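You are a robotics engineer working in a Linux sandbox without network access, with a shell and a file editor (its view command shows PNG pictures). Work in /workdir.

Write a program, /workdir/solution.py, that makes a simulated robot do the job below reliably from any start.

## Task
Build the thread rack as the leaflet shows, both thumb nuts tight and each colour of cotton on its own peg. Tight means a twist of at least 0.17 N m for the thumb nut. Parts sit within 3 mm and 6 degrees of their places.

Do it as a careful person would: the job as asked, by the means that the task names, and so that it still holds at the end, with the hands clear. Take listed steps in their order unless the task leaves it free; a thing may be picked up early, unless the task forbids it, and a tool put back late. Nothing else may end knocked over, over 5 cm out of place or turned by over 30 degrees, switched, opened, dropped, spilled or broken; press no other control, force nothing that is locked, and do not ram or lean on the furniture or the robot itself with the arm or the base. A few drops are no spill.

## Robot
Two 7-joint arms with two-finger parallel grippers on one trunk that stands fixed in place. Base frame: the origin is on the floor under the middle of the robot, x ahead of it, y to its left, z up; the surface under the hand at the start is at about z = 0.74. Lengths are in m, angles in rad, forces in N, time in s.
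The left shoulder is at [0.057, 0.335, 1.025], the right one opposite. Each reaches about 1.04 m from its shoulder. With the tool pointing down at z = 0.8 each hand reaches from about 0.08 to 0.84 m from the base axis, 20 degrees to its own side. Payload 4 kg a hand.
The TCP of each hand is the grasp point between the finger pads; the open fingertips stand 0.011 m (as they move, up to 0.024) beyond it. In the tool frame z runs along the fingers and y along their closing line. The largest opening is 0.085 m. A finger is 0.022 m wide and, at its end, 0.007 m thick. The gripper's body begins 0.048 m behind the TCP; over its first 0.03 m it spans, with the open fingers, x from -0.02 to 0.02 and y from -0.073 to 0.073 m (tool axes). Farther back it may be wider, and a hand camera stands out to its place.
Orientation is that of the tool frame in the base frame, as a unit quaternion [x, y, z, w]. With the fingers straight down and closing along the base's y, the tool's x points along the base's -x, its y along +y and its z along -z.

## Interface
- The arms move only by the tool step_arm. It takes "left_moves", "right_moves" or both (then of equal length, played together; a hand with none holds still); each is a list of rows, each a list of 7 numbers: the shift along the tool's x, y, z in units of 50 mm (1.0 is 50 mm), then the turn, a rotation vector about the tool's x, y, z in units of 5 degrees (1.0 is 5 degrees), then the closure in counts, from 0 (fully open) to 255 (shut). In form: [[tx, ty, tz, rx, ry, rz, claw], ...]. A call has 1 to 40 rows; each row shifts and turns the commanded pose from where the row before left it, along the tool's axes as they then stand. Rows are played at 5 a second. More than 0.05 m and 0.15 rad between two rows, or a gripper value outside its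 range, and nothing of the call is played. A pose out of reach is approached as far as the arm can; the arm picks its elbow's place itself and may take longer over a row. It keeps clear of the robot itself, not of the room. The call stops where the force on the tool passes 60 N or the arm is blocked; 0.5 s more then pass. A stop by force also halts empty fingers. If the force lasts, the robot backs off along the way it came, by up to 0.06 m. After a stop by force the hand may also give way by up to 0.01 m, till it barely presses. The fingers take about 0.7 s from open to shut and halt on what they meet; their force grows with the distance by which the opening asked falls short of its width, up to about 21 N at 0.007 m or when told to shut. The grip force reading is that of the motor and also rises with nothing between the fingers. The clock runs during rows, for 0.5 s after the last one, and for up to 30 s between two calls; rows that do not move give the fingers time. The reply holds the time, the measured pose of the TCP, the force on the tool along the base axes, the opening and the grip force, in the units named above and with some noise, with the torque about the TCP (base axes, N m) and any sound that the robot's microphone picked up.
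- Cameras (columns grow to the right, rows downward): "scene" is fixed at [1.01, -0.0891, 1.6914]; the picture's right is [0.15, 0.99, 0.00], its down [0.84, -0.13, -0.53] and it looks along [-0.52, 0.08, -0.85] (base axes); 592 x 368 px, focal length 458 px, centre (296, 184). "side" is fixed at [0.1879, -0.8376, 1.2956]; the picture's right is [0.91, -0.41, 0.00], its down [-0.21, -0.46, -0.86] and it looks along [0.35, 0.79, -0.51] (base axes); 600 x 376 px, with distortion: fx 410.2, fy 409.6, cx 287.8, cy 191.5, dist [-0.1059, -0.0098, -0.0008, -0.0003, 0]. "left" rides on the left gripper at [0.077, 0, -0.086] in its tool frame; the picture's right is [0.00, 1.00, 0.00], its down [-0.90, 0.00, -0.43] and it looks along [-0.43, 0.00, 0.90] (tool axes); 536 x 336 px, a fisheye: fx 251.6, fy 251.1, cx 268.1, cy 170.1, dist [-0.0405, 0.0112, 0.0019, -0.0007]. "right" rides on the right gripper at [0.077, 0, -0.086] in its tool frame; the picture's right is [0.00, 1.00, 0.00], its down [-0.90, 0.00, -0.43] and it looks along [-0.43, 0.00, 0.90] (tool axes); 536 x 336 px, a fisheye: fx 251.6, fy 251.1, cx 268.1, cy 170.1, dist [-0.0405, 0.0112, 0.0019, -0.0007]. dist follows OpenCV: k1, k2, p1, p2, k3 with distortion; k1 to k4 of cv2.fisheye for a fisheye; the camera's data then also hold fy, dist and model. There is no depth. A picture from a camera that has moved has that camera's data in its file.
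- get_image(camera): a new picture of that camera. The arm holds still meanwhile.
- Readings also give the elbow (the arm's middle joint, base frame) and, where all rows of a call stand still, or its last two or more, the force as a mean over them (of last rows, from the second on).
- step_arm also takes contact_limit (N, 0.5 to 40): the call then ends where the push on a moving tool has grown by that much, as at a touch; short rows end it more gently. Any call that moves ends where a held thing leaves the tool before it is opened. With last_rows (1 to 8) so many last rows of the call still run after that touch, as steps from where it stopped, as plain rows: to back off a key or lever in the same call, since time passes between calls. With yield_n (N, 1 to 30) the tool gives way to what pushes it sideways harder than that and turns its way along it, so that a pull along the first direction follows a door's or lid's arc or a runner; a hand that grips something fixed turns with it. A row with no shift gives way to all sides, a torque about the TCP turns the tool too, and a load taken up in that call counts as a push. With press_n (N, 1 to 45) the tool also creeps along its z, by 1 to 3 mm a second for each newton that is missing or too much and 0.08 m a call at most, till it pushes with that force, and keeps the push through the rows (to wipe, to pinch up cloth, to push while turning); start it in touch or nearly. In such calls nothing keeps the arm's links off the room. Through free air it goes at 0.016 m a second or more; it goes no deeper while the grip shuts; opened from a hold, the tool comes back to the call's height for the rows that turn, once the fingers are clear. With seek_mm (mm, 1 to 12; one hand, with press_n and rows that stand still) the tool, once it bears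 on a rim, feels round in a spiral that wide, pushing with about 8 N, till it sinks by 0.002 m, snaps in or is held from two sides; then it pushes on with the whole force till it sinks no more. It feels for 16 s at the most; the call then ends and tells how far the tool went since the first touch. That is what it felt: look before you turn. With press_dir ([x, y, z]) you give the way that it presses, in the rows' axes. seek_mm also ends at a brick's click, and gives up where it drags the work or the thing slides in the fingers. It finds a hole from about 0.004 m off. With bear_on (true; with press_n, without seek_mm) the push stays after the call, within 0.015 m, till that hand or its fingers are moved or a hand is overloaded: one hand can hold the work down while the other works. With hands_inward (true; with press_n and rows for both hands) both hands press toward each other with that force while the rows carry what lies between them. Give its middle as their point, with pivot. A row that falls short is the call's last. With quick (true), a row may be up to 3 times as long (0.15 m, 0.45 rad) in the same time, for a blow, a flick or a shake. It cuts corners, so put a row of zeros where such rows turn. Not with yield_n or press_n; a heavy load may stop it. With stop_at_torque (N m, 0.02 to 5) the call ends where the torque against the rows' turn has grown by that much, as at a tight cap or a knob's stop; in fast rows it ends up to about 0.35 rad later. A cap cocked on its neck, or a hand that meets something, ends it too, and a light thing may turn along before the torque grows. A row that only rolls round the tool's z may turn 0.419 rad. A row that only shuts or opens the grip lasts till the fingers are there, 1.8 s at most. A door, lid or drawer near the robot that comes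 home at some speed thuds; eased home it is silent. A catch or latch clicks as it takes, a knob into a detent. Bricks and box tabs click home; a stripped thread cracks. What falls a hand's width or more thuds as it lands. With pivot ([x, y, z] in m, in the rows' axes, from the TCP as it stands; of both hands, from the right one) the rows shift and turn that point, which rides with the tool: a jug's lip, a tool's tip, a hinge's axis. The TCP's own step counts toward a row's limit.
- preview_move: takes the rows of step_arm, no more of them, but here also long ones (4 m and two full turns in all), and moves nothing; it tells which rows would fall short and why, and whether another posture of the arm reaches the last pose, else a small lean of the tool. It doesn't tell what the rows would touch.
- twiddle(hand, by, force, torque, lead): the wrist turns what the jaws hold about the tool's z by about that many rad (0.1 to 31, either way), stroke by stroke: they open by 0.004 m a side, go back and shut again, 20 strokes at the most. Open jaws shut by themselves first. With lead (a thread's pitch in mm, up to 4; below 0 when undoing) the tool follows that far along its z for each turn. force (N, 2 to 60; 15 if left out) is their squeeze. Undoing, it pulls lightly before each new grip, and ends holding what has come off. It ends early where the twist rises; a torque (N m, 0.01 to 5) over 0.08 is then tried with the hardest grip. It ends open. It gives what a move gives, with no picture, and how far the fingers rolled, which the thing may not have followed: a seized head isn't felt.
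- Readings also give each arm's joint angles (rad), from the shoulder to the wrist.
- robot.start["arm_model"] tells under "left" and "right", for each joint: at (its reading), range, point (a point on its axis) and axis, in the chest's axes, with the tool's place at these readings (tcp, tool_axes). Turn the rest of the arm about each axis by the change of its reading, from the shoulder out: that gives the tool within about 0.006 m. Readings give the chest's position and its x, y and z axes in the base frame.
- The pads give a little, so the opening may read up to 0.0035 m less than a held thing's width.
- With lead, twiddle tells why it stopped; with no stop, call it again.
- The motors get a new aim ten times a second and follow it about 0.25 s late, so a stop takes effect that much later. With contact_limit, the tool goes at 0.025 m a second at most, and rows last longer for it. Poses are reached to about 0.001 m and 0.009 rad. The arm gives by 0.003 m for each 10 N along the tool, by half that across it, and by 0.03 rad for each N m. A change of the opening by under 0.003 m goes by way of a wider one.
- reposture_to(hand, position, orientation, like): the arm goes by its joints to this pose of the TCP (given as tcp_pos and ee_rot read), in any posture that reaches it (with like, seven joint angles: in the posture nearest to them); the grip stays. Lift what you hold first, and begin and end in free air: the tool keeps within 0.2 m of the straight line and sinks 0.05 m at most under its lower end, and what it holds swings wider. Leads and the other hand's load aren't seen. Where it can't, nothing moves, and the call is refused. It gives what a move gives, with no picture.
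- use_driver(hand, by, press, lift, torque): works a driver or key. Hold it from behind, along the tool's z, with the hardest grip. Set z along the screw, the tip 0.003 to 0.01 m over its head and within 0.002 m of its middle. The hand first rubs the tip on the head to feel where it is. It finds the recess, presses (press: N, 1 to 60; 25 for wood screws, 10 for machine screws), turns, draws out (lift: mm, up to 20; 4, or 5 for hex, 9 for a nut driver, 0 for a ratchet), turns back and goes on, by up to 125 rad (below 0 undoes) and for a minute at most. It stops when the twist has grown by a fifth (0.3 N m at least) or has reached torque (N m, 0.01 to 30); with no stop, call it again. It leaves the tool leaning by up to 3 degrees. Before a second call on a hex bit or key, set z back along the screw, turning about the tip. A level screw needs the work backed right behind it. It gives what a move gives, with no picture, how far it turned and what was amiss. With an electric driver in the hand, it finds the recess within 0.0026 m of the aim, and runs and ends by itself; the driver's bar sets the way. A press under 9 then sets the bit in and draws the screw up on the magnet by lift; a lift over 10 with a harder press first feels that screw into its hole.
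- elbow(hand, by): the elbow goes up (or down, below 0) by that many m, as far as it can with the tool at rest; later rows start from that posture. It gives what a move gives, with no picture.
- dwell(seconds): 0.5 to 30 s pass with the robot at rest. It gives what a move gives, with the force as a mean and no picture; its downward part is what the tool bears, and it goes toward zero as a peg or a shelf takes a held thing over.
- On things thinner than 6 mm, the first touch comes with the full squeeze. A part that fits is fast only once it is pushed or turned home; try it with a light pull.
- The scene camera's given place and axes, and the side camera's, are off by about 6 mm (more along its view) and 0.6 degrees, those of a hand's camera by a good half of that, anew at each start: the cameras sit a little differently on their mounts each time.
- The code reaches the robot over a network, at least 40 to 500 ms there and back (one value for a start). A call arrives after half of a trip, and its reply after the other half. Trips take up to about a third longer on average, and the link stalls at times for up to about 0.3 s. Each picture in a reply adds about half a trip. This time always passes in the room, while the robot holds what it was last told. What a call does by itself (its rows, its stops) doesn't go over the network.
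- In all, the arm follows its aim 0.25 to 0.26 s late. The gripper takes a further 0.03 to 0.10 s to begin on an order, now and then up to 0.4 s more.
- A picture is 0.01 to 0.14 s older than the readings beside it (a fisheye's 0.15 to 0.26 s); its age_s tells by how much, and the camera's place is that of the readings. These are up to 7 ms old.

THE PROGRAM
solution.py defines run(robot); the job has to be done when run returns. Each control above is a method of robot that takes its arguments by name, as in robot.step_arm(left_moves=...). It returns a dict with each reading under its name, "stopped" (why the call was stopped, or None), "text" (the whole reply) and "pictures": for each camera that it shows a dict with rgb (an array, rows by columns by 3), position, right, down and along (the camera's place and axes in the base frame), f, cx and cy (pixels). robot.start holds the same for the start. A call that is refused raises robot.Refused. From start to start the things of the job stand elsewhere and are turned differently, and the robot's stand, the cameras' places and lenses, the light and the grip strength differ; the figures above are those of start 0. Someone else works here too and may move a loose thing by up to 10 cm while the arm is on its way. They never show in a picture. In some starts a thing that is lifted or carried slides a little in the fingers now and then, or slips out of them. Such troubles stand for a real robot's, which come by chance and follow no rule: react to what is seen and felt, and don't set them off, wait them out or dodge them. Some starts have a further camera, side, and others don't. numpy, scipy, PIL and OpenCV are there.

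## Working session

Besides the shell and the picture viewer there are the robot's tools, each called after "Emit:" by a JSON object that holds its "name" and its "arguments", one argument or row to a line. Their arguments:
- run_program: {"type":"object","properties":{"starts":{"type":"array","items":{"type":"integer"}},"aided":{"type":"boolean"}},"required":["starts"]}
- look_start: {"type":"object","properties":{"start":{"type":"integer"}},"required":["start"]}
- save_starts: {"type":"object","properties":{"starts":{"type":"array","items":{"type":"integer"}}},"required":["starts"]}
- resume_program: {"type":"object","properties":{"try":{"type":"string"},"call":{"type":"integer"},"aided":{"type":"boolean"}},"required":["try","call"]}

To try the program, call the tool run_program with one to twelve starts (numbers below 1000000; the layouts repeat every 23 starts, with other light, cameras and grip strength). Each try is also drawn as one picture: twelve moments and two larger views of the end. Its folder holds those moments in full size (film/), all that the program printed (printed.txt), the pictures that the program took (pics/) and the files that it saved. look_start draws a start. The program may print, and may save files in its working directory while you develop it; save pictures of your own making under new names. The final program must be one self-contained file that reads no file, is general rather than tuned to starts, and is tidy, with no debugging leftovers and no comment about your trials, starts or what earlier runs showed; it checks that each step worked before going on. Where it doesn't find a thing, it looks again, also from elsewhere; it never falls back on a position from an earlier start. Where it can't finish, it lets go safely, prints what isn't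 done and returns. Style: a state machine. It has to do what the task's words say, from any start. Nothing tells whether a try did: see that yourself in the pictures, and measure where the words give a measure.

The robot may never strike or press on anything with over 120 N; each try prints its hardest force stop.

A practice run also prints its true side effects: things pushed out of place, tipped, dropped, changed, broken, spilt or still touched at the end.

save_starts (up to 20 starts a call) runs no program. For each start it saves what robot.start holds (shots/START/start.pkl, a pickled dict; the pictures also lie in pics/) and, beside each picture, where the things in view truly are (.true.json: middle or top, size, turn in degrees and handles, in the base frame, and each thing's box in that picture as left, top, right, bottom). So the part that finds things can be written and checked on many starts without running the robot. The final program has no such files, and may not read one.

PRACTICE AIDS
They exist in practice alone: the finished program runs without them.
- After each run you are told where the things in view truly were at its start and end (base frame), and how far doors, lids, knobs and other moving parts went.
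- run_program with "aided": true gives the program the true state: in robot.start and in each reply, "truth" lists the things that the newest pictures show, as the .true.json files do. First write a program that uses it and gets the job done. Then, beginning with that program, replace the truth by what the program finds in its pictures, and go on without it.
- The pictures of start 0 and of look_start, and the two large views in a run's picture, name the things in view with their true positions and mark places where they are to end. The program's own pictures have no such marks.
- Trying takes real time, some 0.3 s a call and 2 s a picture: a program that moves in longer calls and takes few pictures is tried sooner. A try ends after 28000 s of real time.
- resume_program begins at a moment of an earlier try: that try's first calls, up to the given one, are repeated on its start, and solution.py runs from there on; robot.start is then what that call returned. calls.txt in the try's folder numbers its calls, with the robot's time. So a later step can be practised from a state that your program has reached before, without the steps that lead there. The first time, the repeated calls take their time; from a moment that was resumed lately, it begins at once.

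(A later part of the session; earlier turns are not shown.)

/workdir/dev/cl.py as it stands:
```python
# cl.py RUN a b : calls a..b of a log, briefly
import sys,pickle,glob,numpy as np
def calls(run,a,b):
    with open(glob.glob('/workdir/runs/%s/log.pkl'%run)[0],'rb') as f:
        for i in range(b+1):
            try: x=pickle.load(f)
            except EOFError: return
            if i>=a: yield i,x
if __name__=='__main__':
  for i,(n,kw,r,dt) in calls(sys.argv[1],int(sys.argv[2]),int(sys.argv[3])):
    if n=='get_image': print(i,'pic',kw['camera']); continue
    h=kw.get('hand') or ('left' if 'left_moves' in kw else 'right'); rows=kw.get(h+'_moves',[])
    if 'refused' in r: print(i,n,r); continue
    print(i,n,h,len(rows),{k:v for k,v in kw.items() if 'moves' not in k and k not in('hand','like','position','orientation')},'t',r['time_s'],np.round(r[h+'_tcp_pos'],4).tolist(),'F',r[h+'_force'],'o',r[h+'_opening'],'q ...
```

```bash
cd /workdir && cat src/40_arm* src/50_motion*
```

```text
# ---------------------------------------------------------------- arms

FULL_OPENING = 0.085
ROW_SHIFT, ROW_TURN = 0.045, 0.14
SHORT = "out of reach"


def claw_for(opening):
    return float(np.clip(255 * (1 - opening / (FULL_OPENING + 0.001)), 0, 255))


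class Arm:
    """One arm: its readings, its kinematics and its plain moves."""

    def __init__(self, rig, name):
        self.rig, self.name = rig, name
        self.model = rig.robot.start["arm_model"][name]
        self.chest = np.array(rig.reply["chest position"], float)
        points = np.array(self.model["point"])
        self.shoulder = self.chest + [points[0][0], points[0][1], points[1][2]]
        self.upper = np.linalg.norm(points[3] - points[1])
        self.fore = np.linalg.norm(points[5] - points[3])
        self.tool = np.linalg.norm(np.array(self.model["tcp"]) - points[5])
        self.roll_sign = np.sign(np.dot(self.model["axis"][6], self.model["tool_axes"][2]))
        self.offset, self.skew = np.zeros(3), np.eye(3)
        self.claw = 0.0
        self.aim = self.pose

    def reading(self, key):
        return np.array(self.rig.reply[f"{self.name}_{key}"], float)

    @property
    def pose(self):
        """The tool's pose: its reading, less the error that the last picture's data showed."""
        axes = Rotation.from_quat(self.reading("ee_rot")).as_matrix()
        return frame(self.reading("tcp_pos") + self.offset, self.skew @ axes)

    @property
    def opening(self):
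        return float(self.reading("opening"))

    @property
    def roll(self):
        """The last joint's angle about the tool's z."""
        return self.roll_sign * self.reading("joint angles")[6]

    @property
    def force(self):
        steady = f"{self.name}_mean force" in self.rig.reply
        return self.reading("mean force" if steady else "force")

    def adopt(self, pose):
        """Takes the tool's pose from a picture, which gives it more exactly than the reading."""
        before = self.pose
        self.offset = pose[:3, 3] - self.reading("tcp_pos")
        self.skew = pose[:3, :3] @ Rotation.from_quat(self.reading("ee_rot")).as_matrix().T
        self.aim = self.aim @ inverse(before) @ pose

    # kinematics

    def posture(self, poses):
        """For poses (n, 4, 4), with the elbow up: spare reach, wrist bend, last joint, elbow, wrist."""
        tool_x, tool_z = poses[:, :3, 0], poses[:, :3, 2]
        wrist = poses[:, :3, 3] - self.tool * tool_z
        length = np.linalg.norm(wrist - self.shoulder, axis=1)
        out = unit(wrist - self.shoulder)
        hinge = unit(np.cross(Z, out))
        used = np.minimum(length, self.upper + self.fore - 1e-6)
        along = (self.upper ** 2 - self.fore ** 2 + used ** 2) / (2 * used)
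        rise = np.sqrt(np.maximum(self.upper ** 2 - along ** 2, 0))
        elbow = self.shoulder + along[:, None] * out + rise[:, None] * np.cross(out, hinge)
        forearm = unit(wrist - elbow)
        bend = np.arccos(np.clip(np.sum(forearm * tool_z, axis=1), -1, 1))
        pin = unit(np.cross(forearm, tool_z))
        pin *= np.where(np.sum(pin * hinge, axis=1) < -0.5, -1, 1)[:, None]
        zero = np.cross(tool_z, pin)
        roll = np.arctan2(np.sum(np.cross(zero, tool_x) * tool_z, axis=1), np.sum(zero * tool_x, axis=1))
        spare = np.minimum(self.upper + self.fore - length, length - 0.27)
        return spare, bend, roll, elbow, wrist

    @property
    def is_twisted(self):
        """Whether the arm has got into another posture than the one that its moves are planned for."""
        _, bend, roll, _, _ = self.posture(self.pose[None])
        return bend[0] > 0.3 and abs(self.roll - roll[0]) > 1.2

    def forward(self, joints):
        pose = np.eye(4)
        for angle, at, point, axis in zip(joints, self.model["at"], self.model["point"], self.model["axis"]):
            pose = pose @ frame(point) @ turn(unit(axis) * (angle - at)) @ frame(-np.array(point))
        return frame(self.chest) @ pose @ frame(self.model["tcp"], np.array(self.model["tool_axes"]).T)

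    def elbow_up_joints(self, pose):
        _, bend, roll, _, wrist = self.posture(pose[None])
        out = wrist[0] - self.shoulder
        swing = np.arctan2(out[1], out[0]) * np.sign(self.model["axis"][0][2])

        def miss(joints):
            error = inverse(pose) @ self.forward(joints)
            return np.r_[error[:3, 3], 0.3 * rotation_vector(error), joints[2]]

        return least_squares(miss, [swing, 0.5, 0, 1.3, 0, bend[0], self.roll_sign * roll[0]]).x

    def strain(self, poses):
        """What the poses cost the arm; infinite where it cannot take them."""
        spare, bend, roll, _, _ = self.posture(poses)
        cost = (2 * np.exp(-np.abs(spare) / 0.02) + 4 * np.exp(-np.abs(spare) / 0.004) + np.exp((bend - 2.0) / 0.12)
                + 1.5 * np.exp(-bend / 0.2) + np.exp((np.abs(roll) - 2.7) / 0.3))
        return np.where((spare > 1.5 * MM) & (bend < 1.99) & (np.abs(roll) < 2.8), cost, np.inf)

    def polar(self, pose):
        """The wrist's bearing, distance and height from the shoulder, the tool's z as seen that way, and its roll."""
        out = pose[:3, 3] - self.tool * pose[:3, 2] - self.shoulder
        bearing = np.arctan2(out[1], out[0])
        seen = turn(-bearing * Z) @ pose
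        roll = yaw_of(inverse(frame_zx(0 * Z, seen[:3, 2], np.cross(seen[:3, 2], Y))) @ seen)
        return np.array([bearing, np.hypot(out[0], out[1]), out[2], *seen[:3, 2], roll])

    def from_polar(self, polar):
        bearing, distance, height, *tool_z, roll = polar
        seen = frame_zx([distance, 0, height] + self.tool * unit(tool_z), tool_z, np.cross(tool_z, Y))
        return level_frame(self.shoulder, bearing) @ seen @ turn(roll * Z)

    def sweep(self, start, goal, spacing=0.025):
        """Poses on the way round the shoulder to the goal, rolling the way that the last joint allows."""
        first, last = self.polar(start), self.polar(goal)
        for polar, pose in ((first, start), (last, goal)):
            roll = self.posture(pose[None])[2][0]
            polar[6] = roll + wrapped(polar[6] - roll) if abs(polar[6]) > 1.8 and abs(roll) > 1.8 else polar[6]
        if abs(first[6]) > 2.0 and gap(start, self.pose)[1] < 0.5:
            first[6] = self.roll + wrapped(first[6] - self.roll)
        change = np.abs(last - first)
        length = max(gap(start, goal)[0], 0.17 * (change[6] + change[0]), 0.2 * np.linalg.norm(change[3:6]))
        return np.array([self.from_polar(first + share * (last - first))
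                         for share in np.linspace(0, 1, 2 + int(length / spacing))])

    def raised(self, poses, lift):
        """The poses lifted, and moved in or out where that would take them out of reach."""
        out = poses[:, :3, 3] - self.tool * poses[:, :3, 2] - self.shoulder
        length, distance = np.linalg.norm(out, axis=1), np.hypot(out[:, 0], out[:, 1])
        least, most = (np.sqrt(np.maximum(limit ** 2 - (out[:, 2] + lift) ** 2, 0.01))
                       for limit in (np.minimum(length, 0.3), np.maximum(length, self.upper + self.fore - 0.015)))
        poses = poses.copy()
        poses[:, :2, 3] += out[:, :2] * (np.clip(distance, least, most) / distance - 1)[:, None]
        poses[:, 2, 3] += lift
        return poses

    # moves

    def rows(self, poses, step, turning):
        """Rows that pass along the poses at an even pace; step is a row's length, for all poses or for each."""
        poses = [self.aim, *poses]
        legs = np.array([gap(a, b) for a, b in zip(poses, poses[1:])])
        clock = np.r_[0, np.cumsum(np.maximum(legs[:, 0] / step, legs[:, 1] / turning) + 1e-6)]
        rows, at = [], self.aim
        for place in np.interp(np.linspace(0, clock[-1], 2 + int(clock[-1]))[1:], clock, np.arange(len(poses))):
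            leg = min(int(place), len(legs) - 1)
            following = between(poses[leg], poses[leg + 1], place - leg)
            change = inverse(at) @ following
            rows.append([*(change[:3, 3] / 0.05).tolist(),
                         *(np.degrees(rotation_vector(change)) / 5).tolist(), self.claw])
            at = following
        return rows

    def still(self, count):
        return [[0.0] * 6 + [self.claw] for _ in range(count)]

    def play(self, rows, **options):
        """Plays rows; returns why the arm was stopped, or None."""
        for first in range(0, len(rows), 40):
            reply = self.rig.call("step_arm", **{f"{self.name}_moves": rows[first:first + 40]}, **options)
            if reply["stopped"] or SHORT in reply["text"]:
                return reply["stopped"] or SHORT
        return None

    def follow(self, poses, step=ROW_SHIFT, rest=1, wait=0, turning=ROW_TURN, **options):
        """Moves through the poses, between so many still rows; returns why the arm was stopped, or None."""
        stopped = self.play(self.still(wait) + self.rows(poses, step, turning) + self.still(rest), **options)
        if not stopped and self.is_at(poses[-1]):
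            self.aim = between(poses[-1], self.pose, 0.25)
        else:
            self.aim = poses[-1] if not stopped and self.is_pressing else self.pose
        return stopped

    @property
    def is_pressing(self):
        return np.linalg.norm(self.force) > 6

    def is_at(self, pose, distance=6 * MM, angle=0.04):
        return bool(np.all(np.array(gap(self.pose, pose)) < [distance, angle]))

    def set_opening(self, opening):
        self.claw = claw_for(opening)
        self.play(self.still(1))

    def shut(self):
        self.claw = 255.0
        self.play(self.still(1))

    def special(self, control, **arguments):
        """A control that leaves the tool at a pose of its own choosing."""
        reply = self.rig.call(control, hand=self.name, **arguments)
        self.aim = self.pose
        return reply

    def reposture(self, pose):
        """Goes by the joints to the pose, with the elbow up."""
        self.special("reposture_to", position=(pose[:3, 3] - self.offset).tolist(),
                     orientation=Rotation.from_matrix(pose[:3, :3]).as_quat().tolist(),
                     like=self.elbow_up_joints(pose).tolist())


# ---------------------------------------------------------------- moving among things

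LIFTS = np.arange(14) * 0.025
ROOM = 0.04
MAST = rod(-66, 0, (700, 1700), 80)
REFUGES = ((1.35, 0.36, 0, 0), (1.1, 0.75, 0.1, 1.2), (0.5, 0.7, 0.1, 1.1), (0.5, 0.5, 0.05, 0.5), (-0.3, 0.55, 0.05, 0.5))
GAZES = orientations((0, 0.3, 0.6, 0.9, 1.2), 12, 12)


def cheapest_levels(toll):
    """For each station the level of the cheapest way that climbs at the first and comes down at the last."""
    total, choices = np.cumsum(toll[0]), []
    for station in toll[1:]:
        options = np.array([np.r_[np.inf, total[:-1]] + 0.4, total, np.r_[total[1:], np.inf] + 0.4])
        choices.append(options.argmin(axis=0) - 1)
        total = options.min(axis=0) + station
    levels = [np.argmin(total + np.cumsum(toll[-1]) - toll[-1])]
    for choice in choices[::-1]:
        levels.append(levels[-1] + choice[levels[-1]])
    return levels[::-1]


class Load:
    """A thing between the fingers; its hold is its pose in the tool's axes."""

    # How far the hold may be off: across the pads, along their closing line, and upward.
    FIRM = (1.0, 0.6, 0.06), (0.008, 0.002, 0.008)
    SLID = (1.0, 0.6, 8), (0.008, 0.002, 0.008)
    SWUNG = (0.5, 0.6, 6), (0.015, 0.2, 0.015)

    def __init__(self, thing, jaws, hold, upward):
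        self.thing, self.jaws, self.hold, self.anchor = thing, jaws, hold, hold
        self.origin, self.upward, self.best = thing.pose, upward, 0.55

    @property
    def grips(self):
        return Grips(inverse(self.hold)[None], self.jaws[None], np.zeros(1))

    def below(self, tool):
        """Where the thing would be if it had fallen from the tool at this pose, as high as it was taken from."""
        pose = tool @ self.hold
        if np.linalg.norm((pose - self.origin)[:2, 3]) < 0.02:
            return Thing(self.thing.shape, self.origin)
        return Thing(self.thing.shape, shifted(pose, (self.origin - pose)[2, 3] * Z))

    def fitted(self, view, others, hold, upward, freedom, reaches):
        trial = Thing(self.thing.shape, view.tool @ hold)
        axes = frame_zx(0 * Z, upward * [1, 0, 1], np.cross(Y, upward))
        return fit(trial, [view], others, leeway(*freedom, view.tool @ axes, trial.centre), reaches)

    def slid(self, view, others, firm):
        """The thing as the picture shows it if it has plainly slid down or, being long, swung; else None."""
        shape, upward = self.thing.shape, view.tool[2, :3]
        long, down = shape.size > 0.05, -unit(upward * [1, 0, 1])
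        slides = [(0, 0)] if long else []
        if firm.score < 0.8 * self.best and shape is not NUT:
            slides = itertools.product(np.arange(-4, 25, 4) * MM, (0, -0.15, 0.15) if long else (0,))
        trials = [self.fitted(view, others, frame(drop * down) @ turn(pitch * Y) @ self.anchor, upward,
                              self.SWUNG if long else self.SLID, (6, 3, 2)) for drop, pitch in slides]
        best = max((trial for trial in trials if trial.seen > 20 and (long or gap(trial.pose, firm.pose)[0] > 4 * MM)),
                   key=lambda trial: trial.score, default=firm)
        note("hold", self.thing, "firm", firm.score, firm.seen, deviation(view.tool @ self.anchor, firm.pose, view.tool, shape), "SLID" if best.score > max(firm.score + (0.08 if long else 0.1), 0.3) else "loose", best.score, best.seen, deviation(view.tool @ self.anchor, best.pose, view.tool, shape))  # DBG
        return best if best.score > max(firm.score + (0.08 if long else 0.1), 0.3) else None

    def measure(self, view, others):
        """Brings the hold up to date by a picture."""
        firm = self.fitted(view, others, self.anchor, self.upward, self.FIRM, (4, 2))
        slid = self.slid(view, others, firm)
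        if slid:
            self.anchor = inverse(view.tool) @ slid.pose
        if slid or firm.score > 0.6 * self.best:
            seen = slid or firm
            self.hold, self.best = inverse(view.tool) @ seen.pose, max(self.best, seen.score)
        self.thing.pose = view.tool @ self.hold
        view.load = Solids([solid.moved(self.hold) for solid in self.thing.shape.solids])


class Hand(Arm):
    """An arm with its camera and its load, which keeps clear of what has been found."""

    def __init__(self, rig, name):
        super().__init__(rig, name)
        self.camera, self.side, self.load = Camera(), np.sign(self.shoulder[1]), None

    @property
    def other(self):
        return next(hand for hand in self.rig.hands if hand is not self)

    def look(self):
        view = View(self.rig.picture(self.name), self.camera, self.opening)
        self.adopt(view.tool)
        if self.load:
            self.load.measure(view, self.rig.things)
        return view

    def obstacles(self, *without):
        trunk = [MAST, *(rod(*hand.shoulder[:2] / MM, (600, 1100), 130) for hand in self.rig.hands)]
        return Solids([solid for thing in self.rig.things if thing not in without for solid in thing.solids] + trunk)

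    def body(self, opening, hold=None, shape=None):
        """Balls, in the tool's axes, for the hand and what it holds."""
        balls = hand_balls(int(round(np.clip(opening, 0, FULL_OPENING) / MM)))
        if hold is None:
            return balls
        return np.vstack([balls, np.c_[apply(hold, shape.balls[:, :3]), shape.balls[:, 3]]])

    def own_body(self):
        if self.load:
            return self.body(self.opening, self.load.hold, self.load.thing.shape)
        return self.body((1 - self.claw / 255) * FULL_OPENING)

    def clearance(self, poses, body, obstacles):
        """For each pose the least gap to an obstacle, and the height of the lowest point over the floor."""
        _, _, _, elbow, wrist = self.posture(poses)
        forearm = wrist[:, None] + np.linspace(0, 1, 5)[:, None] * (elbow - wrist)[:, None]
        centres = np.concatenate([body[:, :3] @ poses[:, :3, :3].transpose(0, 2, 1) + poses[:, None, :3, 3], forearm], 1)
        radii = np.broadcast_to(np.r_[body[:, 3], [0.06] * 5], centres.shape[:2])
        gaps = obstacles.distance(np.c_[centres.reshape(-1, 3), radii.ravel()], ROOM).reshape(radii.shape)
        return gaps.min(axis=1), (centres[..., 2] - radii).min(axis=1) - self.rig.floor

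    def route(self, goal):
        """The lowest roomy way to the goal, and the clearance along it."""
        sweep = self.sweep(self.aim, goal)
        poses = np.stack([self.raised(sweep, lift) for lift in LIFTS], axis=1)
        gaps, height = self.clearance(poses.reshape(-1, 4, 4), self.own_body(), self.obstacles())
        gaps = np.minimum(gaps, height)
        toll = (1 + 40 * (1 - gaps / ROOM) ** 4 + 1000 * (gaps < 0) + 4 * np.clip(1 - height / 0.08, 0, 1)
                + 100 * np.isinf(self.strain(poses.reshape(-1, 4, 4)))).reshape(poses.shape[:2])
        levels = cheapest_levels(toll)
        cells = ([(0, level) for level in range(levels[0])] + list(enumerate(levels))
                 + [(len(sweep) - 1, level) for level in range(levels[-1])[::-1]])
        stations, levels = np.array(cells).T
        gaps = gaps.reshape(toll.shape)[stations, levels]
        if gaps.min() < min(gaps[0], gaps[-1], 0) - 2 * MM:
            raise Blocked(f"there is no free way for the {self.name} hand")
        return poses[stations, levels], gaps

    def travel(self, poses, gaps):
        """Passes along poses, slowly where there is little room or the wrist is nearly straight; True if it arrives."""
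        pace = np.clip(ndimage.minimum_filter1d(self.posture(poses)[1], 3) / 0.6, 0.5, 1)
        stopped = self.follow(poses, pace * np.clip(1.2 * gaps, 0.012, ROW_SHIFT), turning=pace * ROW_TURN)
        if stopped not in (None, SHORT) or self.is_pressing:
            self.follow(self.raised(self.pose[None], 0.03), 0.012)
            raise Trouble(f"the {self.name} hand was stopped on its way: {stopped or 'it touches something'}")
        return self.is_at(poses[-1])

    def go(self, goal):
        """Goes over and round things to a pose in free air; it makes sure of its place before it comes near them."""
        for remedy in (self.straighten, self.start_afresh, self.straighten, None):
            poses, gaps = self.route(goal)
            stage = 1 + max(np.flatnonzero(gaps > 0.85 * ROOM), default=0)
            legs = (slice(1, stage), slice(stage, None)) if 4 < stage < len(poses) else (slice(1, None),)
            gaps = ndimage.minimum_filter1d(gaps, 3)
            if all(self.travel(poses[leg], gaps[leg]) for leg in legs):
                return
            note("not there", self.name, deviation(goal, self.pose), self.reading("joint angles"))  # DBG
            if remedy:
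                remedy()
        raise Blocked(f"the {self.name} hand did not reach its goal")

    def rise(self, height):
        if self.aim[2, 3] < height - 0.01:
            self.follow(self.raised(self.aim[None], height - self.aim[2, 3]), 0.03)

    def start_afresh(self):
        """Rises clear of everything and takes the usual posture, in the first stance that the joints can swing to."""
        height = self.berth[2, 3] + 0.1 * bool(self.load)
        note("afresh", self.name, self.reading("joint angles"))  # DBG
        self.rise(height)
        if abs(self.roll) > 2.7:
            self.follow([self.aim @ turn(-0.8 * np.sign(self.roll) * Z)])
            self.rise(height)
        if self.pose[2, 3] < height - 0.12:
            return
        for bearing, distance, above, pitch in REFUGES:
            with contextlib.suppress(Trouble):
                self.reposture(self.stance(bearing * self.side, distance, height + above, pitch))
                return

    def straighten(self):
        """Brings the elbow back up where it has drifted aside."""
        if self.posture(self.pose[None])[3][0, 2] - self.reading("elbow")[2] > 0.015:
            self.special("elbow", by=0.2)

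    def stance(self, bearing, distance, height, pitch=0.0):
        """A pose by the tool's bearing and distance from the shoulder, with the camera on the far side."""
        out = heading(bearing)
        position = self.shoulder * [1, 1, 0] + distance * out + height * Z
        return frame_zx(position, np.sin(pitch) * out - np.cos(pitch) * Z, out + Z)

    @property
    def berth(self):
        """The pose out to the side in which the arm leaves the table to the other one."""
        return self.stance(1.35 * self.side, 0.36, 1.15)

    @property
    def is_parked(self):
        return self.is_at(self.berth, 0.02, 0.1)

    def untwist(self):
        if self.is_twisted:
            self.start_afresh()

    def park(self):
        if not self.is_parked:
            self.untwist()
            self.go(self.berth)

    def get_ready(self):
        """Sends the other hand out of the way, and sees to its own posture."""
        self.other.park()
        self.untwist()

    def effort(self, poses):
        """About how many seconds it takes to get to each pose."""
        roll = np.abs(self.posture(poses)[2] - self.posture(self.aim[None])[2])
        lean = np.linalg.norm(poses[:, :3, 2] - self.aim[:3, 2], axis=1)
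        return np.maximum(np.linalg.norm(poses[:, :3, 3] - self.aim[:3, 3], axis=1) / 0.2, np.hypot(roll, lean) / 0.7)

    def viewpoints(self, point, distance, flattest=1.0):
        """Poses that aim the camera at the point from this distance, and what they cost the arm."""
        cameras = GAZES @ self.camera.mount
        poses = GAZES.copy()
        poses[:, :3, 3] = point - distance * cameras[:, :3, 2] - cameras[:, :3, 3]
        slant = np.arccos(-cameras[:, 2, 2])
        cost = self.strain(poses)
        usable = (slant <= flattest) & (cost < 1.5)
        return poses[usable], cost[usable]

    def first_free(self, poses, cost, margin=0.025):
        """The cheapest of the poses at which the hand has room, or None."""
        order, body, obstacles = np.argsort(cost), self.own_body(), self.obstacles()
        for first in range(0, len(order), 40):
            batch = poses[order[first:first + 40]]
            gaps, height = self.clearance(batch, body, obstacles)
            free = np.flatnonzero((gaps >= margin) & (height > 0.06))
            if len(free):
                return batch[free[0]]
        return None

    def outlook(self, point, distance, earlier=(), **slants):
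        """A free pose that shows the point: near at hand, from above, and unlike the earlier ones."""
        for farther in (1, 1.2, 1.5, 2):
            poses, cost = self.viewpoints(point, farther * distance, **slants)
            gaze = poses[:, :3, :3] @ self.camera.mount[:3, 2]
            cost = cost + 0.12 * self.effort(poses) + 2 * (1 + gaze[:, 2])
            for pose in earlier:
                cost += 3 * np.exp(-np.linalg.norm(gaze - pose[:3, :3] @ self.camera.mount[:3, 2], axis=1) / 0.4)
                cost += np.exp(-np.linalg.norm(poses[:, :3, 0] - pose[:3, 0], axis=1) / 0.8)
            pose = self.first_free(poses, cost)
            if pose is not None:
                return pose
        return None

    def handicap(self, point):
        """How awkward it is for this hand to look at the point."""
        poses, cost = self.viewpoints(point, 0.32)
        return np.min(cost + 2 * (1 + poses[:, 2, :3] @ self.camera.mount[:3, 2]), initial=9) \
            + 0.3 * np.linalg.norm(point - self.shoulder)


class Rig:
    """The robot with its newest readings, and the things that have been found."""

    def __init__(self, robot):
        self.robot, self.reply, self.things = robot, robot.start, []
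        self.floor, self.area, self.ground = TABLE, None, None
        self.attempt, self.shunned = [], []
        self.hands = [Hand(self, name) for name in ("left", "right")]

    def call(self, control, **arguments):
        try:
            self.reply = getattr(self.robot, control)(**arguments)
        except self.robot.Refused as refusal:
            raise Trouble(f"{control} was refused: {refusal}") from None
        return self.reply

    def picture(self, camera):
        return self.robot.get_image(camera=camera)["pictures"][camera]

    def all(self, *shapes):
        return [thing for thing in self.things if thing.shape in shapes]
```

```bash
cd /workdir && cat src/30_vision* src/32_search* src/33_colours*; cat dev/ed.py dev/s1.py dev/sm.py
```

```text
# ---------------------------------------------------------------- pictures

MOUNT = frame_zx((0.077, 0, -0.086), (-0.43, 0, 0.9028), Y)


class Camera:
    """A hand camera; its mount and the colour that it gives to the boards are learnt from its pictures."""

    def __init__(self):
        self.mount, self.board = MOUNT, None


class View:
    """One picture of a hand camera."""

    def __init__(self, picture, camera, opening):
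        left, _, right = np.linalg.svd(np.array([picture["right"], picture["down"], picture["along"]]).T)
        self.tool = frame(picture["position"], left @ right) @ inverse(MOUNT)
        self.camera, self.rgb = camera, np.ascontiguousarray(picture["rgb"], np.uint8)
        self.focal = np.array([picture["f"], picture.get("fy", picture["f"])])
        self.centre = np.array([picture["cx"], picture["cy"]])
        self.lens = [*picture["dist"][::-1], 1.0]
        self.fingers, self.load = Solids(finger_solids(opening) + PALM), Solids([])

    @property
    def pose(self):
        return self.tool @ self.camera.mount

    def project(self, points):
        pose = self.pose
        local = (points - pose[:3, 3]) @ pose[:3, :3]
        radius = np.hypot(local[..., 0], local[..., 1]) + 1e-12
        angle = np.minimum(np.arctan2(radius, local[..., 2]), 1.5)
        scale = angle * np.polyval(self.lens, angle ** 2) / radius
        return local[..., :2] * scale[..., None] * self.focal + self.centre

    def free(self):
        """The pixels inside the lens's circle that the hand and its load leave free."""
        (height, width), stride = self.rgb.shape[:2], 4
        pixels = np.stack(np.meshgrid(np.arange(0, width, stride), np.arange(0, height, stride)), -1) + stride / 2
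        plane = ((pixels - self.centre) / self.focal).reshape(-1, 2)
        bent = np.linalg.norm(plane, axis=1)
        angles = np.linspace(0, 1.5, 60)
        angle = np.interp(bent, angles * np.polyval(self.lens, angles ** 2), angles)
        far = apply(self.camera.mount, np.c_[unit(plane) * np.sin(angle)[:, None], np.cos(angle)])
        eye = self.camera.mount[:3, 3]
        free = (bent * self.focal[0] < width / 2 - 8) & ~self.fingers.hide(eye, far, 4 * MM)
        free &= ~self.load.hide(eye, far, 2 * MM)
        return cv2.resize(free.reshape(pixels.shape[:2]).astype(np.uint8), (width, height),
                          interpolation=cv2.INTER_NEAREST)

    def sample(self, pixels, image=None):
        image = self.rgb if image is None else image
        return cv2.remap(image, pixels.astype(np.float32), None, cv2.INTER_LINEAR)

    def frames(self, pixels, margin=5):
        """Whether the pixels lie inside the picture and the lens's circle."""
        height, width = self.rgb.shape[:2]
        return ((np.linalg.norm(pixels - self.centre, axis=-1) < width / 2 - 4 - margin)
                & (pixels[..., 1] > margin) & (pixels[..., 1] < height - 1 - margin))

    def shows(self, points, hiders=None):
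        eye = self.pose[:3, 3]
        local, own_eye = apply(inverse(self.tool), points), self.camera.mount[:3, 3]
        shown = self.frames(self.project(points)) & ~self.fingers.hide(own_eye, local, 1 * MM)
        shown &= ~self.load.hide(own_eye, local, 1.5 * MM)
        return shown if hiders is None else shown & ~hiders.hide(eye, points)


# ---------------------------------------------------------------- fitting a model to edges

PEAKS = 4


class Trace:
    """The edges that one picture shows near the outline of one thing."""

    def __init__(self, view, thing, hiders, reach):
        self.view, self.thing = view, thing
        pose = view.pose
        eye = pose[:3, 3]
        points, directions = thing.shape.outline(apply(inverse(thing.pose), eye))
        points, directions = apply(thing.pose, points), directions @ thing.pose[:3, :3].T
        sideways = np.cross(unit(points - eye), directions)
        keep = view.shows(points, hiders) & (np.linalg.norm(sideways, axis=1) > 0.3)
        points, directions, sideways = points[keep], directions[keep], unit(sideways[keep])
        self.points, self.count = points, len(points)
        if not self.count:
            return
        self.pixels = view.project(points)
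        tangent = unit(view.project(points + 1e-5 * directions) - self.pixels)
        self.normal = tangent[:, ::-1] * [-1, 1]
        rate = np.sum((view.project(points + 1e-5 * sideways) - self.pixels) * self.normal, axis=1) / 1e-5
        self.pull = rate[:, None] * sideways
        self.find_peaks(tangent, reach)

    def by_thing(self, centre):
        """How far each point moves in the picture as the thing shifts, or turns about the centre."""
        return np.c_[self.pull, np.cross(self.points - centre, self.pull)]

    def by_camera(self):
        pose = self.view.pose
        return -self.by_thing(pose[:3, 3]) @ np.kron(np.eye(2), pose[:3, :3])

    def find_peaks(self, tangent, reach):
        """The strongest steps of colour across each point of the outline, to a part of a pixel."""
        offsets = np.arange(-reach - 2, reach + 2.1, 0.5)
        line = self.pixels[:, None] + offsets[:, None] * self.normal[:, None]
        lanes = [self.view.sample(line + lane * tangent[:, None]).astype(np.float32) for lane in (-1, 0, 1)]
        profile = sum(lanes) / 3
        step = np.linalg.norm(ndimage.gaussian_filter1d(profile, 1.3, axis=1, order=1), axis=2) * 2
        slant = np.linalg.norm(ndimage.gaussian_filter1d(lanes[2] - lanes[0], 1.3, axis=1), axis=2) / 2
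        level = ndimage.uniform_filter1d(profile.mean(axis=2), 7, axis=1) + 25
        before, here, after = step[:, 2:-4], step[:, 3:-3], step[:, 4:-2]
        contrast = np.maximum(here - slant[:, 3:-3], 0) / level[:, 3:-3] * ((here > before) & (here >= after))
        exact = offsets[3:-3] + 0.25 * (before - after) / np.minimum(before - 2 * here + after, -1e-6)
        best = np.argsort(-contrast, axis=1)[:, :PEAKS]
        contrast = np.take_along_axis(contrast, best, axis=1)
        self.offsets = np.clip(np.take_along_axis(exact, best, axis=1), -reach - 2, reach + 2)
        self.strength = contrast ** 2 / (contrast ** 2 + 0.05 ** 2)


def hiders_of(thing, others):
    return Solids([solid for other in others if other is not thing
                   and np.linalg.norm(other.centre - thing.centre) < other.shape.size + thing.shape.size + 0.15
                   for solid in other.solids])


def traces_of(thing, views, others, reach):
    hiders = hiders_of(thing, others)
    traces = [Trace(view, thing, hiders, reach) for view in views]
    return [trace for trace in traces if trace.count >= 5]


def nudge(things, centre, change):
    """Moves things by a small shift and a small turn about the centre."""
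    for thing in things:
        thing.pose = frame(centre + change[:3]) @ turn(change[3:]) @ frame(-centre) @ thing.pose


def descend(slopes, traces, prior, so_far, reach):
    """The change that draws the outlines on to the edges, which are weighed ever more sharply; and its score."""
    offsets, strength = np.vstack([trace.offsets for trace in traces]), np.vstack([trace.strength for trace in traces])
    change = np.zeros(slopes.shape[1])
    for blur in np.geomspace(reach / 2, max(reach / 5, 0.55), 10):
        belief = strength * np.exp(-0.5 * ((offsets - (slopes @ change)[:, None]) / blur) ** 2)
        belief /= (belief.sum(axis=1, keepdims=True) + 0.15) * max(blur, 1.0) ** 2
        change = np.linalg.solve(slopes.T @ (slopes * belief.sum(axis=1, keepdims=True)) + prior,
                                 slopes.T @ np.sum(belief * offsets, axis=1) - prior @ so_far)
    support = strength * np.exp(-0.5 * ((offsets - (slopes @ change)[:, None]) / 0.8) ** 2)
    return change, float(support.max(axis=1).sum() / (len(support) + 10))


def leeway(millimetres, radians, pose=np.eye(4), centre=None):
    """A prior that allows such shifts along, and turns about, the pose's axes; for changes about the centre."""
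    lever = np.zeros(3) if centre is None else pose[:3, 3] - centre
    to_own = np.kron(np.eye(2), pose[:3, :3].T) @ np.block([[np.eye(3), np.cross(np.eye(3), lever).T],
                                                            [np.zeros((3, 3)), np.eye(3)]])
    return to_own.T @ np.diag(1 / np.r_[np.array(millimetres) * MM, radians] ** 2) @ to_own


FREE = leeway((10, 10, 10), (0.3, 0.3, 0.3))
LEVEL = leeway((10, 10, 1e-3), (1e-5, 1e-5, 0.3))


def fit(thing, views, others=(), prior=FREE, reaches=(6, 3, 2), riders=()):
    """Fits the thing's pose, with what rides on it, to the pictures, and scores how well they bear it out."""
    so_far, thing.score, thing.seen = np.zeros(6), 0.0, 0
    for reach in reaches:
        traces = [trace for part in (thing, *riders) for trace in traces_of(part, views, others, reach)]
        if not traces:
            break
        centre = thing.centre
        slopes = np.vstack([trace.by_thing(centre) for trace in traces])
        change, thing.score = descend(slopes, traces, prior, so_far, reach)
        nudge((thing, *riders), centre, change)
        so_far, thing.seen = so_far + change, len(slopes)
    return thing


def adjust(things, views, others=(), reaches=(3, 2, 2)):
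    """Fits the things' poses and the cameras' mounts together."""
    cameras = list({id(view.camera): view.camera for view in views}.values())
    size = 6 * (len(things) + len(cameras))
    prior = block_diag(*[LEVEL if thing.shape in (BASE, BOARD) else FREE for thing in things], *[FREE] * len(cameras))
    for reach in reaches:
        traces = [trace for thing in things for trace in traces_of(thing, views, others, reach)]
        slopes = np.zeros((sum(trace.count for trace in traces), size))
        row = 0
        for trace in traces:
            own, lens = things.index(trace.thing), len(things) + cameras.index(trace.view.camera)
            slopes[row:row + trace.count, 6 * own:6 * own + 6] = trace.by_thing(trace.thing.centre)
            slopes[row:row + trace.count, 6 * lens:6 * lens + 6] = trace.by_camera()
            row += trace.count
        change = descend(slopes, traces, prior, np.zeros(size), reach)[0].reshape(-1, 6)
        for thing, part in zip(things, change):
            nudge([thing], thing.centre, part)
        for camera, part in zip(cameras, change[len(things):]):
            camera.mount = camera.mount @ frame(part[:3]) @ turn(part[3:])


# ---------------------------------------------------------------- searching

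LOGARITHM = np.log(np.arange(256) + 25).astype(np.float32)
LAYER, BINS = 4 * MM, 8


class Sweep:
    """The edges of many pictures laid on level planes: they add up only at their true height."""

    def __init__(self, views, area, pitch=2 * MM):
        self.views, self.pitch, self.layers = views, pitch, {}
        self.cells = 8 * np.ceil(area.half[:2] / pitch / 4).astype(int)
        self.origin = area.pose @ frame([*(-self.cells * pitch / 2), -area.pose[2, 3]])

    def laid(self, view, height):
        """The part of the plane that a view covers: its window, its edges and their weight."""
        eye = apply(inverse(self.origin), view.pose[:3, 3])
        above = eye[2] - height
        first = np.clip(np.floor((eye[:2] - 2 * above) / self.pitch / 8), 0, self.cells // 8).astype(int)
        last = np.clip(np.ceil((eye[:2] + 2 * above) / self.pitch / 8), 0, self.cells // 8).astype(int)
        if above < 0.05 or np.any(last <= first):
            return None
        xs, ys = ((8 * np.arange(first[k] - 1, last[k] + 1) + 3.5) * self.pitch for k in (0, 1))
        points = np.stack([*np.meshgrid(xs, ys, indexing="ij"), np.full((len(xs), len(ys)), height)], axis=-1)
        distance = np.linalg.norm(points - eye, axis=-1)
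        coarse = np.dstack([view.project(apply(self.origin, points)), above ** 2 / (distance ** 2 + 0.15 ** 2) ** 2 / 6])
        fine = cv2.resize(coarse.astype(np.float32), None, fx=8, fy=8, interpolation=cv2.INTER_LINEAR)[8:-8, 8:-8]
        pixels = np.ascontiguousarray(fine[..., :2])
        weight = cv2.erode(view.sample(pixels, view.free), np.ones((3, 3), np.uint8)) * fine[..., 2]
        image = cv2.GaussianBlur(cv2.LUT(view.sample(pixels), LOGARITHM), (3, 3), 0.6)
        dx, dy = cv2.Scharr(image, -1, 0, 1, scale=1 / 32), cv2.Scharr(image, -1, 1, 0, scale=1 / 32)
        ones = np.ones((1, 3), np.float32)
        cosine, sine = cv2.transform(dx * dx - dy * dy, ones), cv2.transform(2 * dx * dy, ones)
        scale = weight / (cv2.magnitude(cosine, sine) + 0.07 ** 2)
        return np.s_[8 * first[0]:8 * last[0], 8 * first[1]:8 * last[1]], cosine * scale, sine * scale, weight

    def layer(self, index):
        """For each direction across an edge, how clearly the plane shows one (-7 to 7)."""
        if index not in self.layers:
            sums = np.zeros((3, *self.cells), np.float32)
            for view in self.views:
                window, *maps = self.laid(view, TABLE + index * LAYER) or (None,)
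                for total, part in zip(sums, maps):
                    total[window] += part
            cosine, sine = 7 * sums[:2] / (sums[2] + 0.1)
            self.layers[index] = np.array([np.rint(np.cos(angle) * cosine + np.sin(angle) * sine)
                                           for angle in 2 * np.pi * np.arange(BINS) / BINS], np.int8)
        return self.layers[index]

    def match(self, points, directions):
        """The mean evidence for these edges, for each shift of them that keeps their middle in the area."""
        cells = np.rint(points[:, :2] / self.pitch).astype(int).tolist()
        layers = np.rint((points[:, 2] - TABLE) / LAYER).astype(int).tolist()
        bins = (np.rint(np.arctan2(directions[:, 0], -directions[:, 1]) / np.pi * BINS).astype(int) % BINS).tolist()
        total, (rows, columns) = np.zeros(self.cells, np.int16), self.cells
        for first in range(0, len(cells), 18):
            part = np.zeros(self.cells, np.int8)
            for (x, y), layer, direction in itertools.islice(zip(cells, layers, bins), first, first + 18):
                if abs(x) < rows and abs(y) < columns:
                    part[max(-x, 0):rows - max(x, 0), max(-y, 0):columns - max(y, 0)] += \
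                        self.layer(layer)[direction, max(x, 0):rows + min(x, 0), max(y, 0):columns + min(y, 0)]
            total += part
        return total

    def propose(self, shape, rest, count):
        """The best poses of a shape that lies in this way, whatever its place and heading."""
        rest = shifted(rest, -apply(rest, shape.middle) * [1, 1, 0])
        points, directions = shape.outline(apply(inverse(rest), [1e-3, 2e-3, 50]))
        points, directions = apply(rest, points), directions @ rest[:3, :3].T
        usable = (np.abs(directions[:, 2]) < 0.9) & (points[:, 2] > TABLE + 3 * MM)
        lengthwise = np.abs(directions[:, 0]) > 0.7
        groups = [np.flatnonzero(usable & kind) for kind in (lengthwise, ~lengthwise)]
        chosen = np.concatenate([np.resize(group[spread_out(points[group] * [1, 1, 0], 36, MM)], 36)
                                 for group in groups if len(group)])
        points, directions = points[chosen], directions[chosen]
        circle = 2 * np.pi / (shape.turns if abs(rest[2, 2]) > 0.999 else 1)
        steps = 1 if circle < 1 else int(np.ceil(circle * shape.size / self.pitch / 1.8))
        best, yaws = np.full(self.cells, -1, np.int16), np.zeros(self.cells, np.float32)
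        for yaw in np.arange(steps) * circle / steps:
            axes = turn(yaw * Z)[:3, :3]
            total = self.match(points @ axes.T, directions @ axes.T)
            np.putmask(yaws, total > best, yaw)
            np.maximum(best, total, out=best)
        smooth = cv2.GaussianBlur(best.astype(np.float32), (3, 3), 0.4)
        peaks = np.argwhere((smooth == cv2.dilate(smooth, np.ones((7, 7), np.uint8))) & (best > 0))
        peaks = peaks[np.argsort(-best[tuple(peaks.T)])[:count]]
        return [Thing(shape, self.origin @ level_frame([*(peak * self.pitch), 0], yaws[tuple(peak)]) @ rest)
                for peak in peaks]


def spread_out(points, count, spacing):
    """Indices of up to so many points that lie well apart."""
    chosen, distance = [], np.full(len(points), np.inf)
    while len(chosen) < count and distance.max() > spacing:
        chosen.append(np.argmax(distance))
        distance = np.minimum(distance, np.linalg.norm(points - points[chosen[-1]], axis=1))
    return np.array(chosen)



# ---------------------------------------------------------------- colours

# Brightness, red against green and blue against green, as logarithms and relative to the boards.
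COTTONS = {
    "white": (0.33, 0.07, 0.0), "grey": (-0.15, 0.06, 0.03), "brown": (-0.68, 0.39, -0.24),
    "black": (-1.0, 0.1, 0.0), "green": (-0.6, -0.53, -0.66), "teal": (-0.32, -0.86, 0.05),
    "blue": (-0.52, -0.23, 0.6), "purple": (-0.46, 0.51, 0.68), "red": (-0.67, 1.1, 0.04),
    "orange": (-0.36, 0.68, -0.72), "yellow": (-0.22, 0.24, -1.22), "pink": (0.03, 0.56, 0.21)}
WOOD, BRASS = (-0.1, 0.23, -0.24), (-0.45, 0.3, -0.72)
AROUND = np.array([heading(angle) for angle in np.arange(16) * np.pi / 8])
COTTON_SURFACE = np.vstack([np.c_[12.6 * MM * AROUND + height * MM * Z, AROUND] for height in (13, 20, 27)])
FLANGE_SURFACE = np.vstack([np.c_[8.5 * MM * AROUND + (20 + 20 * end) * MM * Z, np.tile(end * Z, (16, 1))]
                            for end in (-1, 1)])
NUT_SURFACE = np.vstack([np.c_[7 * MM * AROUND + NUT_HEAD[1] * MM * Z, np.tile(Z, (16, 1))],
                         np.c_[10.5 * MM * AROUND + NUT_HEAD[0] * MM * Z, np.tile(-Z, (16, 1))],
                         np.c_[13 * MM * AROUND + 12 * MM * Z, AROUND]])
BOARD_SURFACE = np.array([[x * MM, y * MM, BOARD_HEIGHT, *Z] for x in range(-140, 141, 20) for y in range(-110, 111, 20)])


def colours_of(thing, surface, view, others):
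    """The colours (logarithms) of those surface points that face the camera, as if they all faced up."""
    points, normals = apply(thing.pose, surface[:, :3]), surface[:, 3:] @ thing.pose[:3, :3].T
    facing = np.sum(unit(view.pose[:3, 3] - points) * normals, axis=1) > 0.25
    facing[facing] = view.shows(points[facing], hiders_of(thing, others))
    if not facing.any():
        return np.zeros((0, 3))
    return np.log(view.sample(view.project(points[facing])[None])[0] + 8.0) + 0.55 * (1 - normals[facing, 2:])


def balance(views, known):
    """Learns what colour each camera gives to the boards."""
    for camera in {view.camera for view in views}:
        camera.board = np.median(np.vstack([colours_of(board, BOARD_SURFACE, view, known) for board in known for view in views
                                            if board.shape is BOARD and view.camera is camera]), axis=0)


def tone(thing, surface, views, others):
    """The tone of a surface, or None where it is not seen."""
    colours = np.vstack([colours_of(thing, surface, view, others) - view.camera.board for view in views])
    if len(colours) < 6:
        return None
    red, green, blue = np.median(colours, axis=0)
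    return np.array([(red + green + blue) / 3, red - green, blue - green])


def unlike(one, other):
    return np.linalg.norm((np.array(one) - other) / [0.3, 0.12, 0.12])


def looks_right(thing, views, others):
    """Whether the colours suit a reel or a nut; the larger parts are told by their edges alone."""
    if thing.shape is NUT:
        seen = tone(thing, NUT_SURFACE, views, others)
        return seen is not None and unlike(seen, BRASS) < 2.6
    if thing.shape is REEL:
        flange, cotton = (tone(thing, surface, views, others) for surface in (FLANGE_SURFACE, COTTON_SURFACE))
        return (flange is None or unlike(flange, WOOD) < 3.5) and (flange is not None or cotton is not None) \
            and (cotton is None or min(unlike(cotton, colour) for colour in COTTONS.values()) < 3.5)
    return True


def name_colours(reels, names, views, others):
    """Gives each reel one of the names, so that they suit best as a whole."""
    tones = [tone(reel, COTTON_SURFACE, views_on(reel.centre, views, 14), others) for reel in reels]
    cost = [[9.0 if seen is None else unlike(seen, COTTONS[name]) ** 2 for name in names] for seen in tones]
    for reel, name in zip(*linear_sum_assignment(np.reshape(cost, (len(reels), len(names))))):
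        reels[reel].colour = names[name]
def sub(f,a,b,n=1):
    f='/workdir/src/'+[x for x in __import__('os').listdir('/workdir/src') if x.startswith(f)][0]
    s=open(f).read(); assert s.count(a)>=1,(f,a); open(f,'w').write(s.replace(a,b) if n==0 else s.replace(a,b,n))
def between(f,a,b,new):
    """replaces from the start of a up to (not including) b"""
    f='/workdir/src/'+[x for x in __import__('os').listdir('/workdir/src') if x.startswith(f)][0]
    s=open(f).read(); i=s.index(a); j=len(s) if b is None else s.index(b,i+1); open(f,'w').write(s[:i]+new+s[j:])
# s1.py RUN call[,call..] [crop mm radius px]: pictures with the model drawn
from vt import *
from logs import *
from cl import calls
run=sys.argv[1]; want=[int(x) for x in sys.argv[2].split(',')]; last={}; ims=[]
crop=None if len(sys.argv)<4 else (np.array([float(x) for x in sys.argv[3].split(',')])/1000,int(sys.argv[4]))
for i,(n,kw,r,dt) in calls(run,0,max(want)):
    if n!='get_image' and 'refused' not in r: last=r
    if i in want:
        job=job_at(run,i); h=kw['camera']; v=View(r['pictures'][h],[x for x in job.rig.hands if x.name==h][0].camera,last[h+'_opening'])
        ims.append(draw(v,[] if '--raw' in sys.argv else job.rig.things,s=1.2 if crop is None else 210/crop[1],crop=crop))
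grid(ims,2 if crop is None else 3)
import sys,glob,re,collections
for d in sorted(glob.glob('/workdir/runs/%s*'%sys.argv[1])):
    L=open(d+'/notes.txt').read().split('\n'); P=collections.OrderedDict(); 
    for l in L:
        m=re.search(r'== (\w+) (.*) cpu',l)
        if m:
            e=P.setdefault(m[2],dict(t=float(l.split()[0]),p=0,s=0,h=0)); e['s']+=m[1]=='stop_over'
        if 'PECK' in l: e['p']+=1
        if 'HOME' in l: e['h']+=1
    print(d.split('/')[-1],' '.join('%s@%d:%d%s%s'%(k.replace(' reel','').replace(' thumb','').replace(' ','_'),e['t'],e['p'],'s'*e['s'],'h'*(e['h']-1)) for k,e in P.items()), [l for l in L if 'cpu' in l][-1].split()[-1]+'cpu')
```

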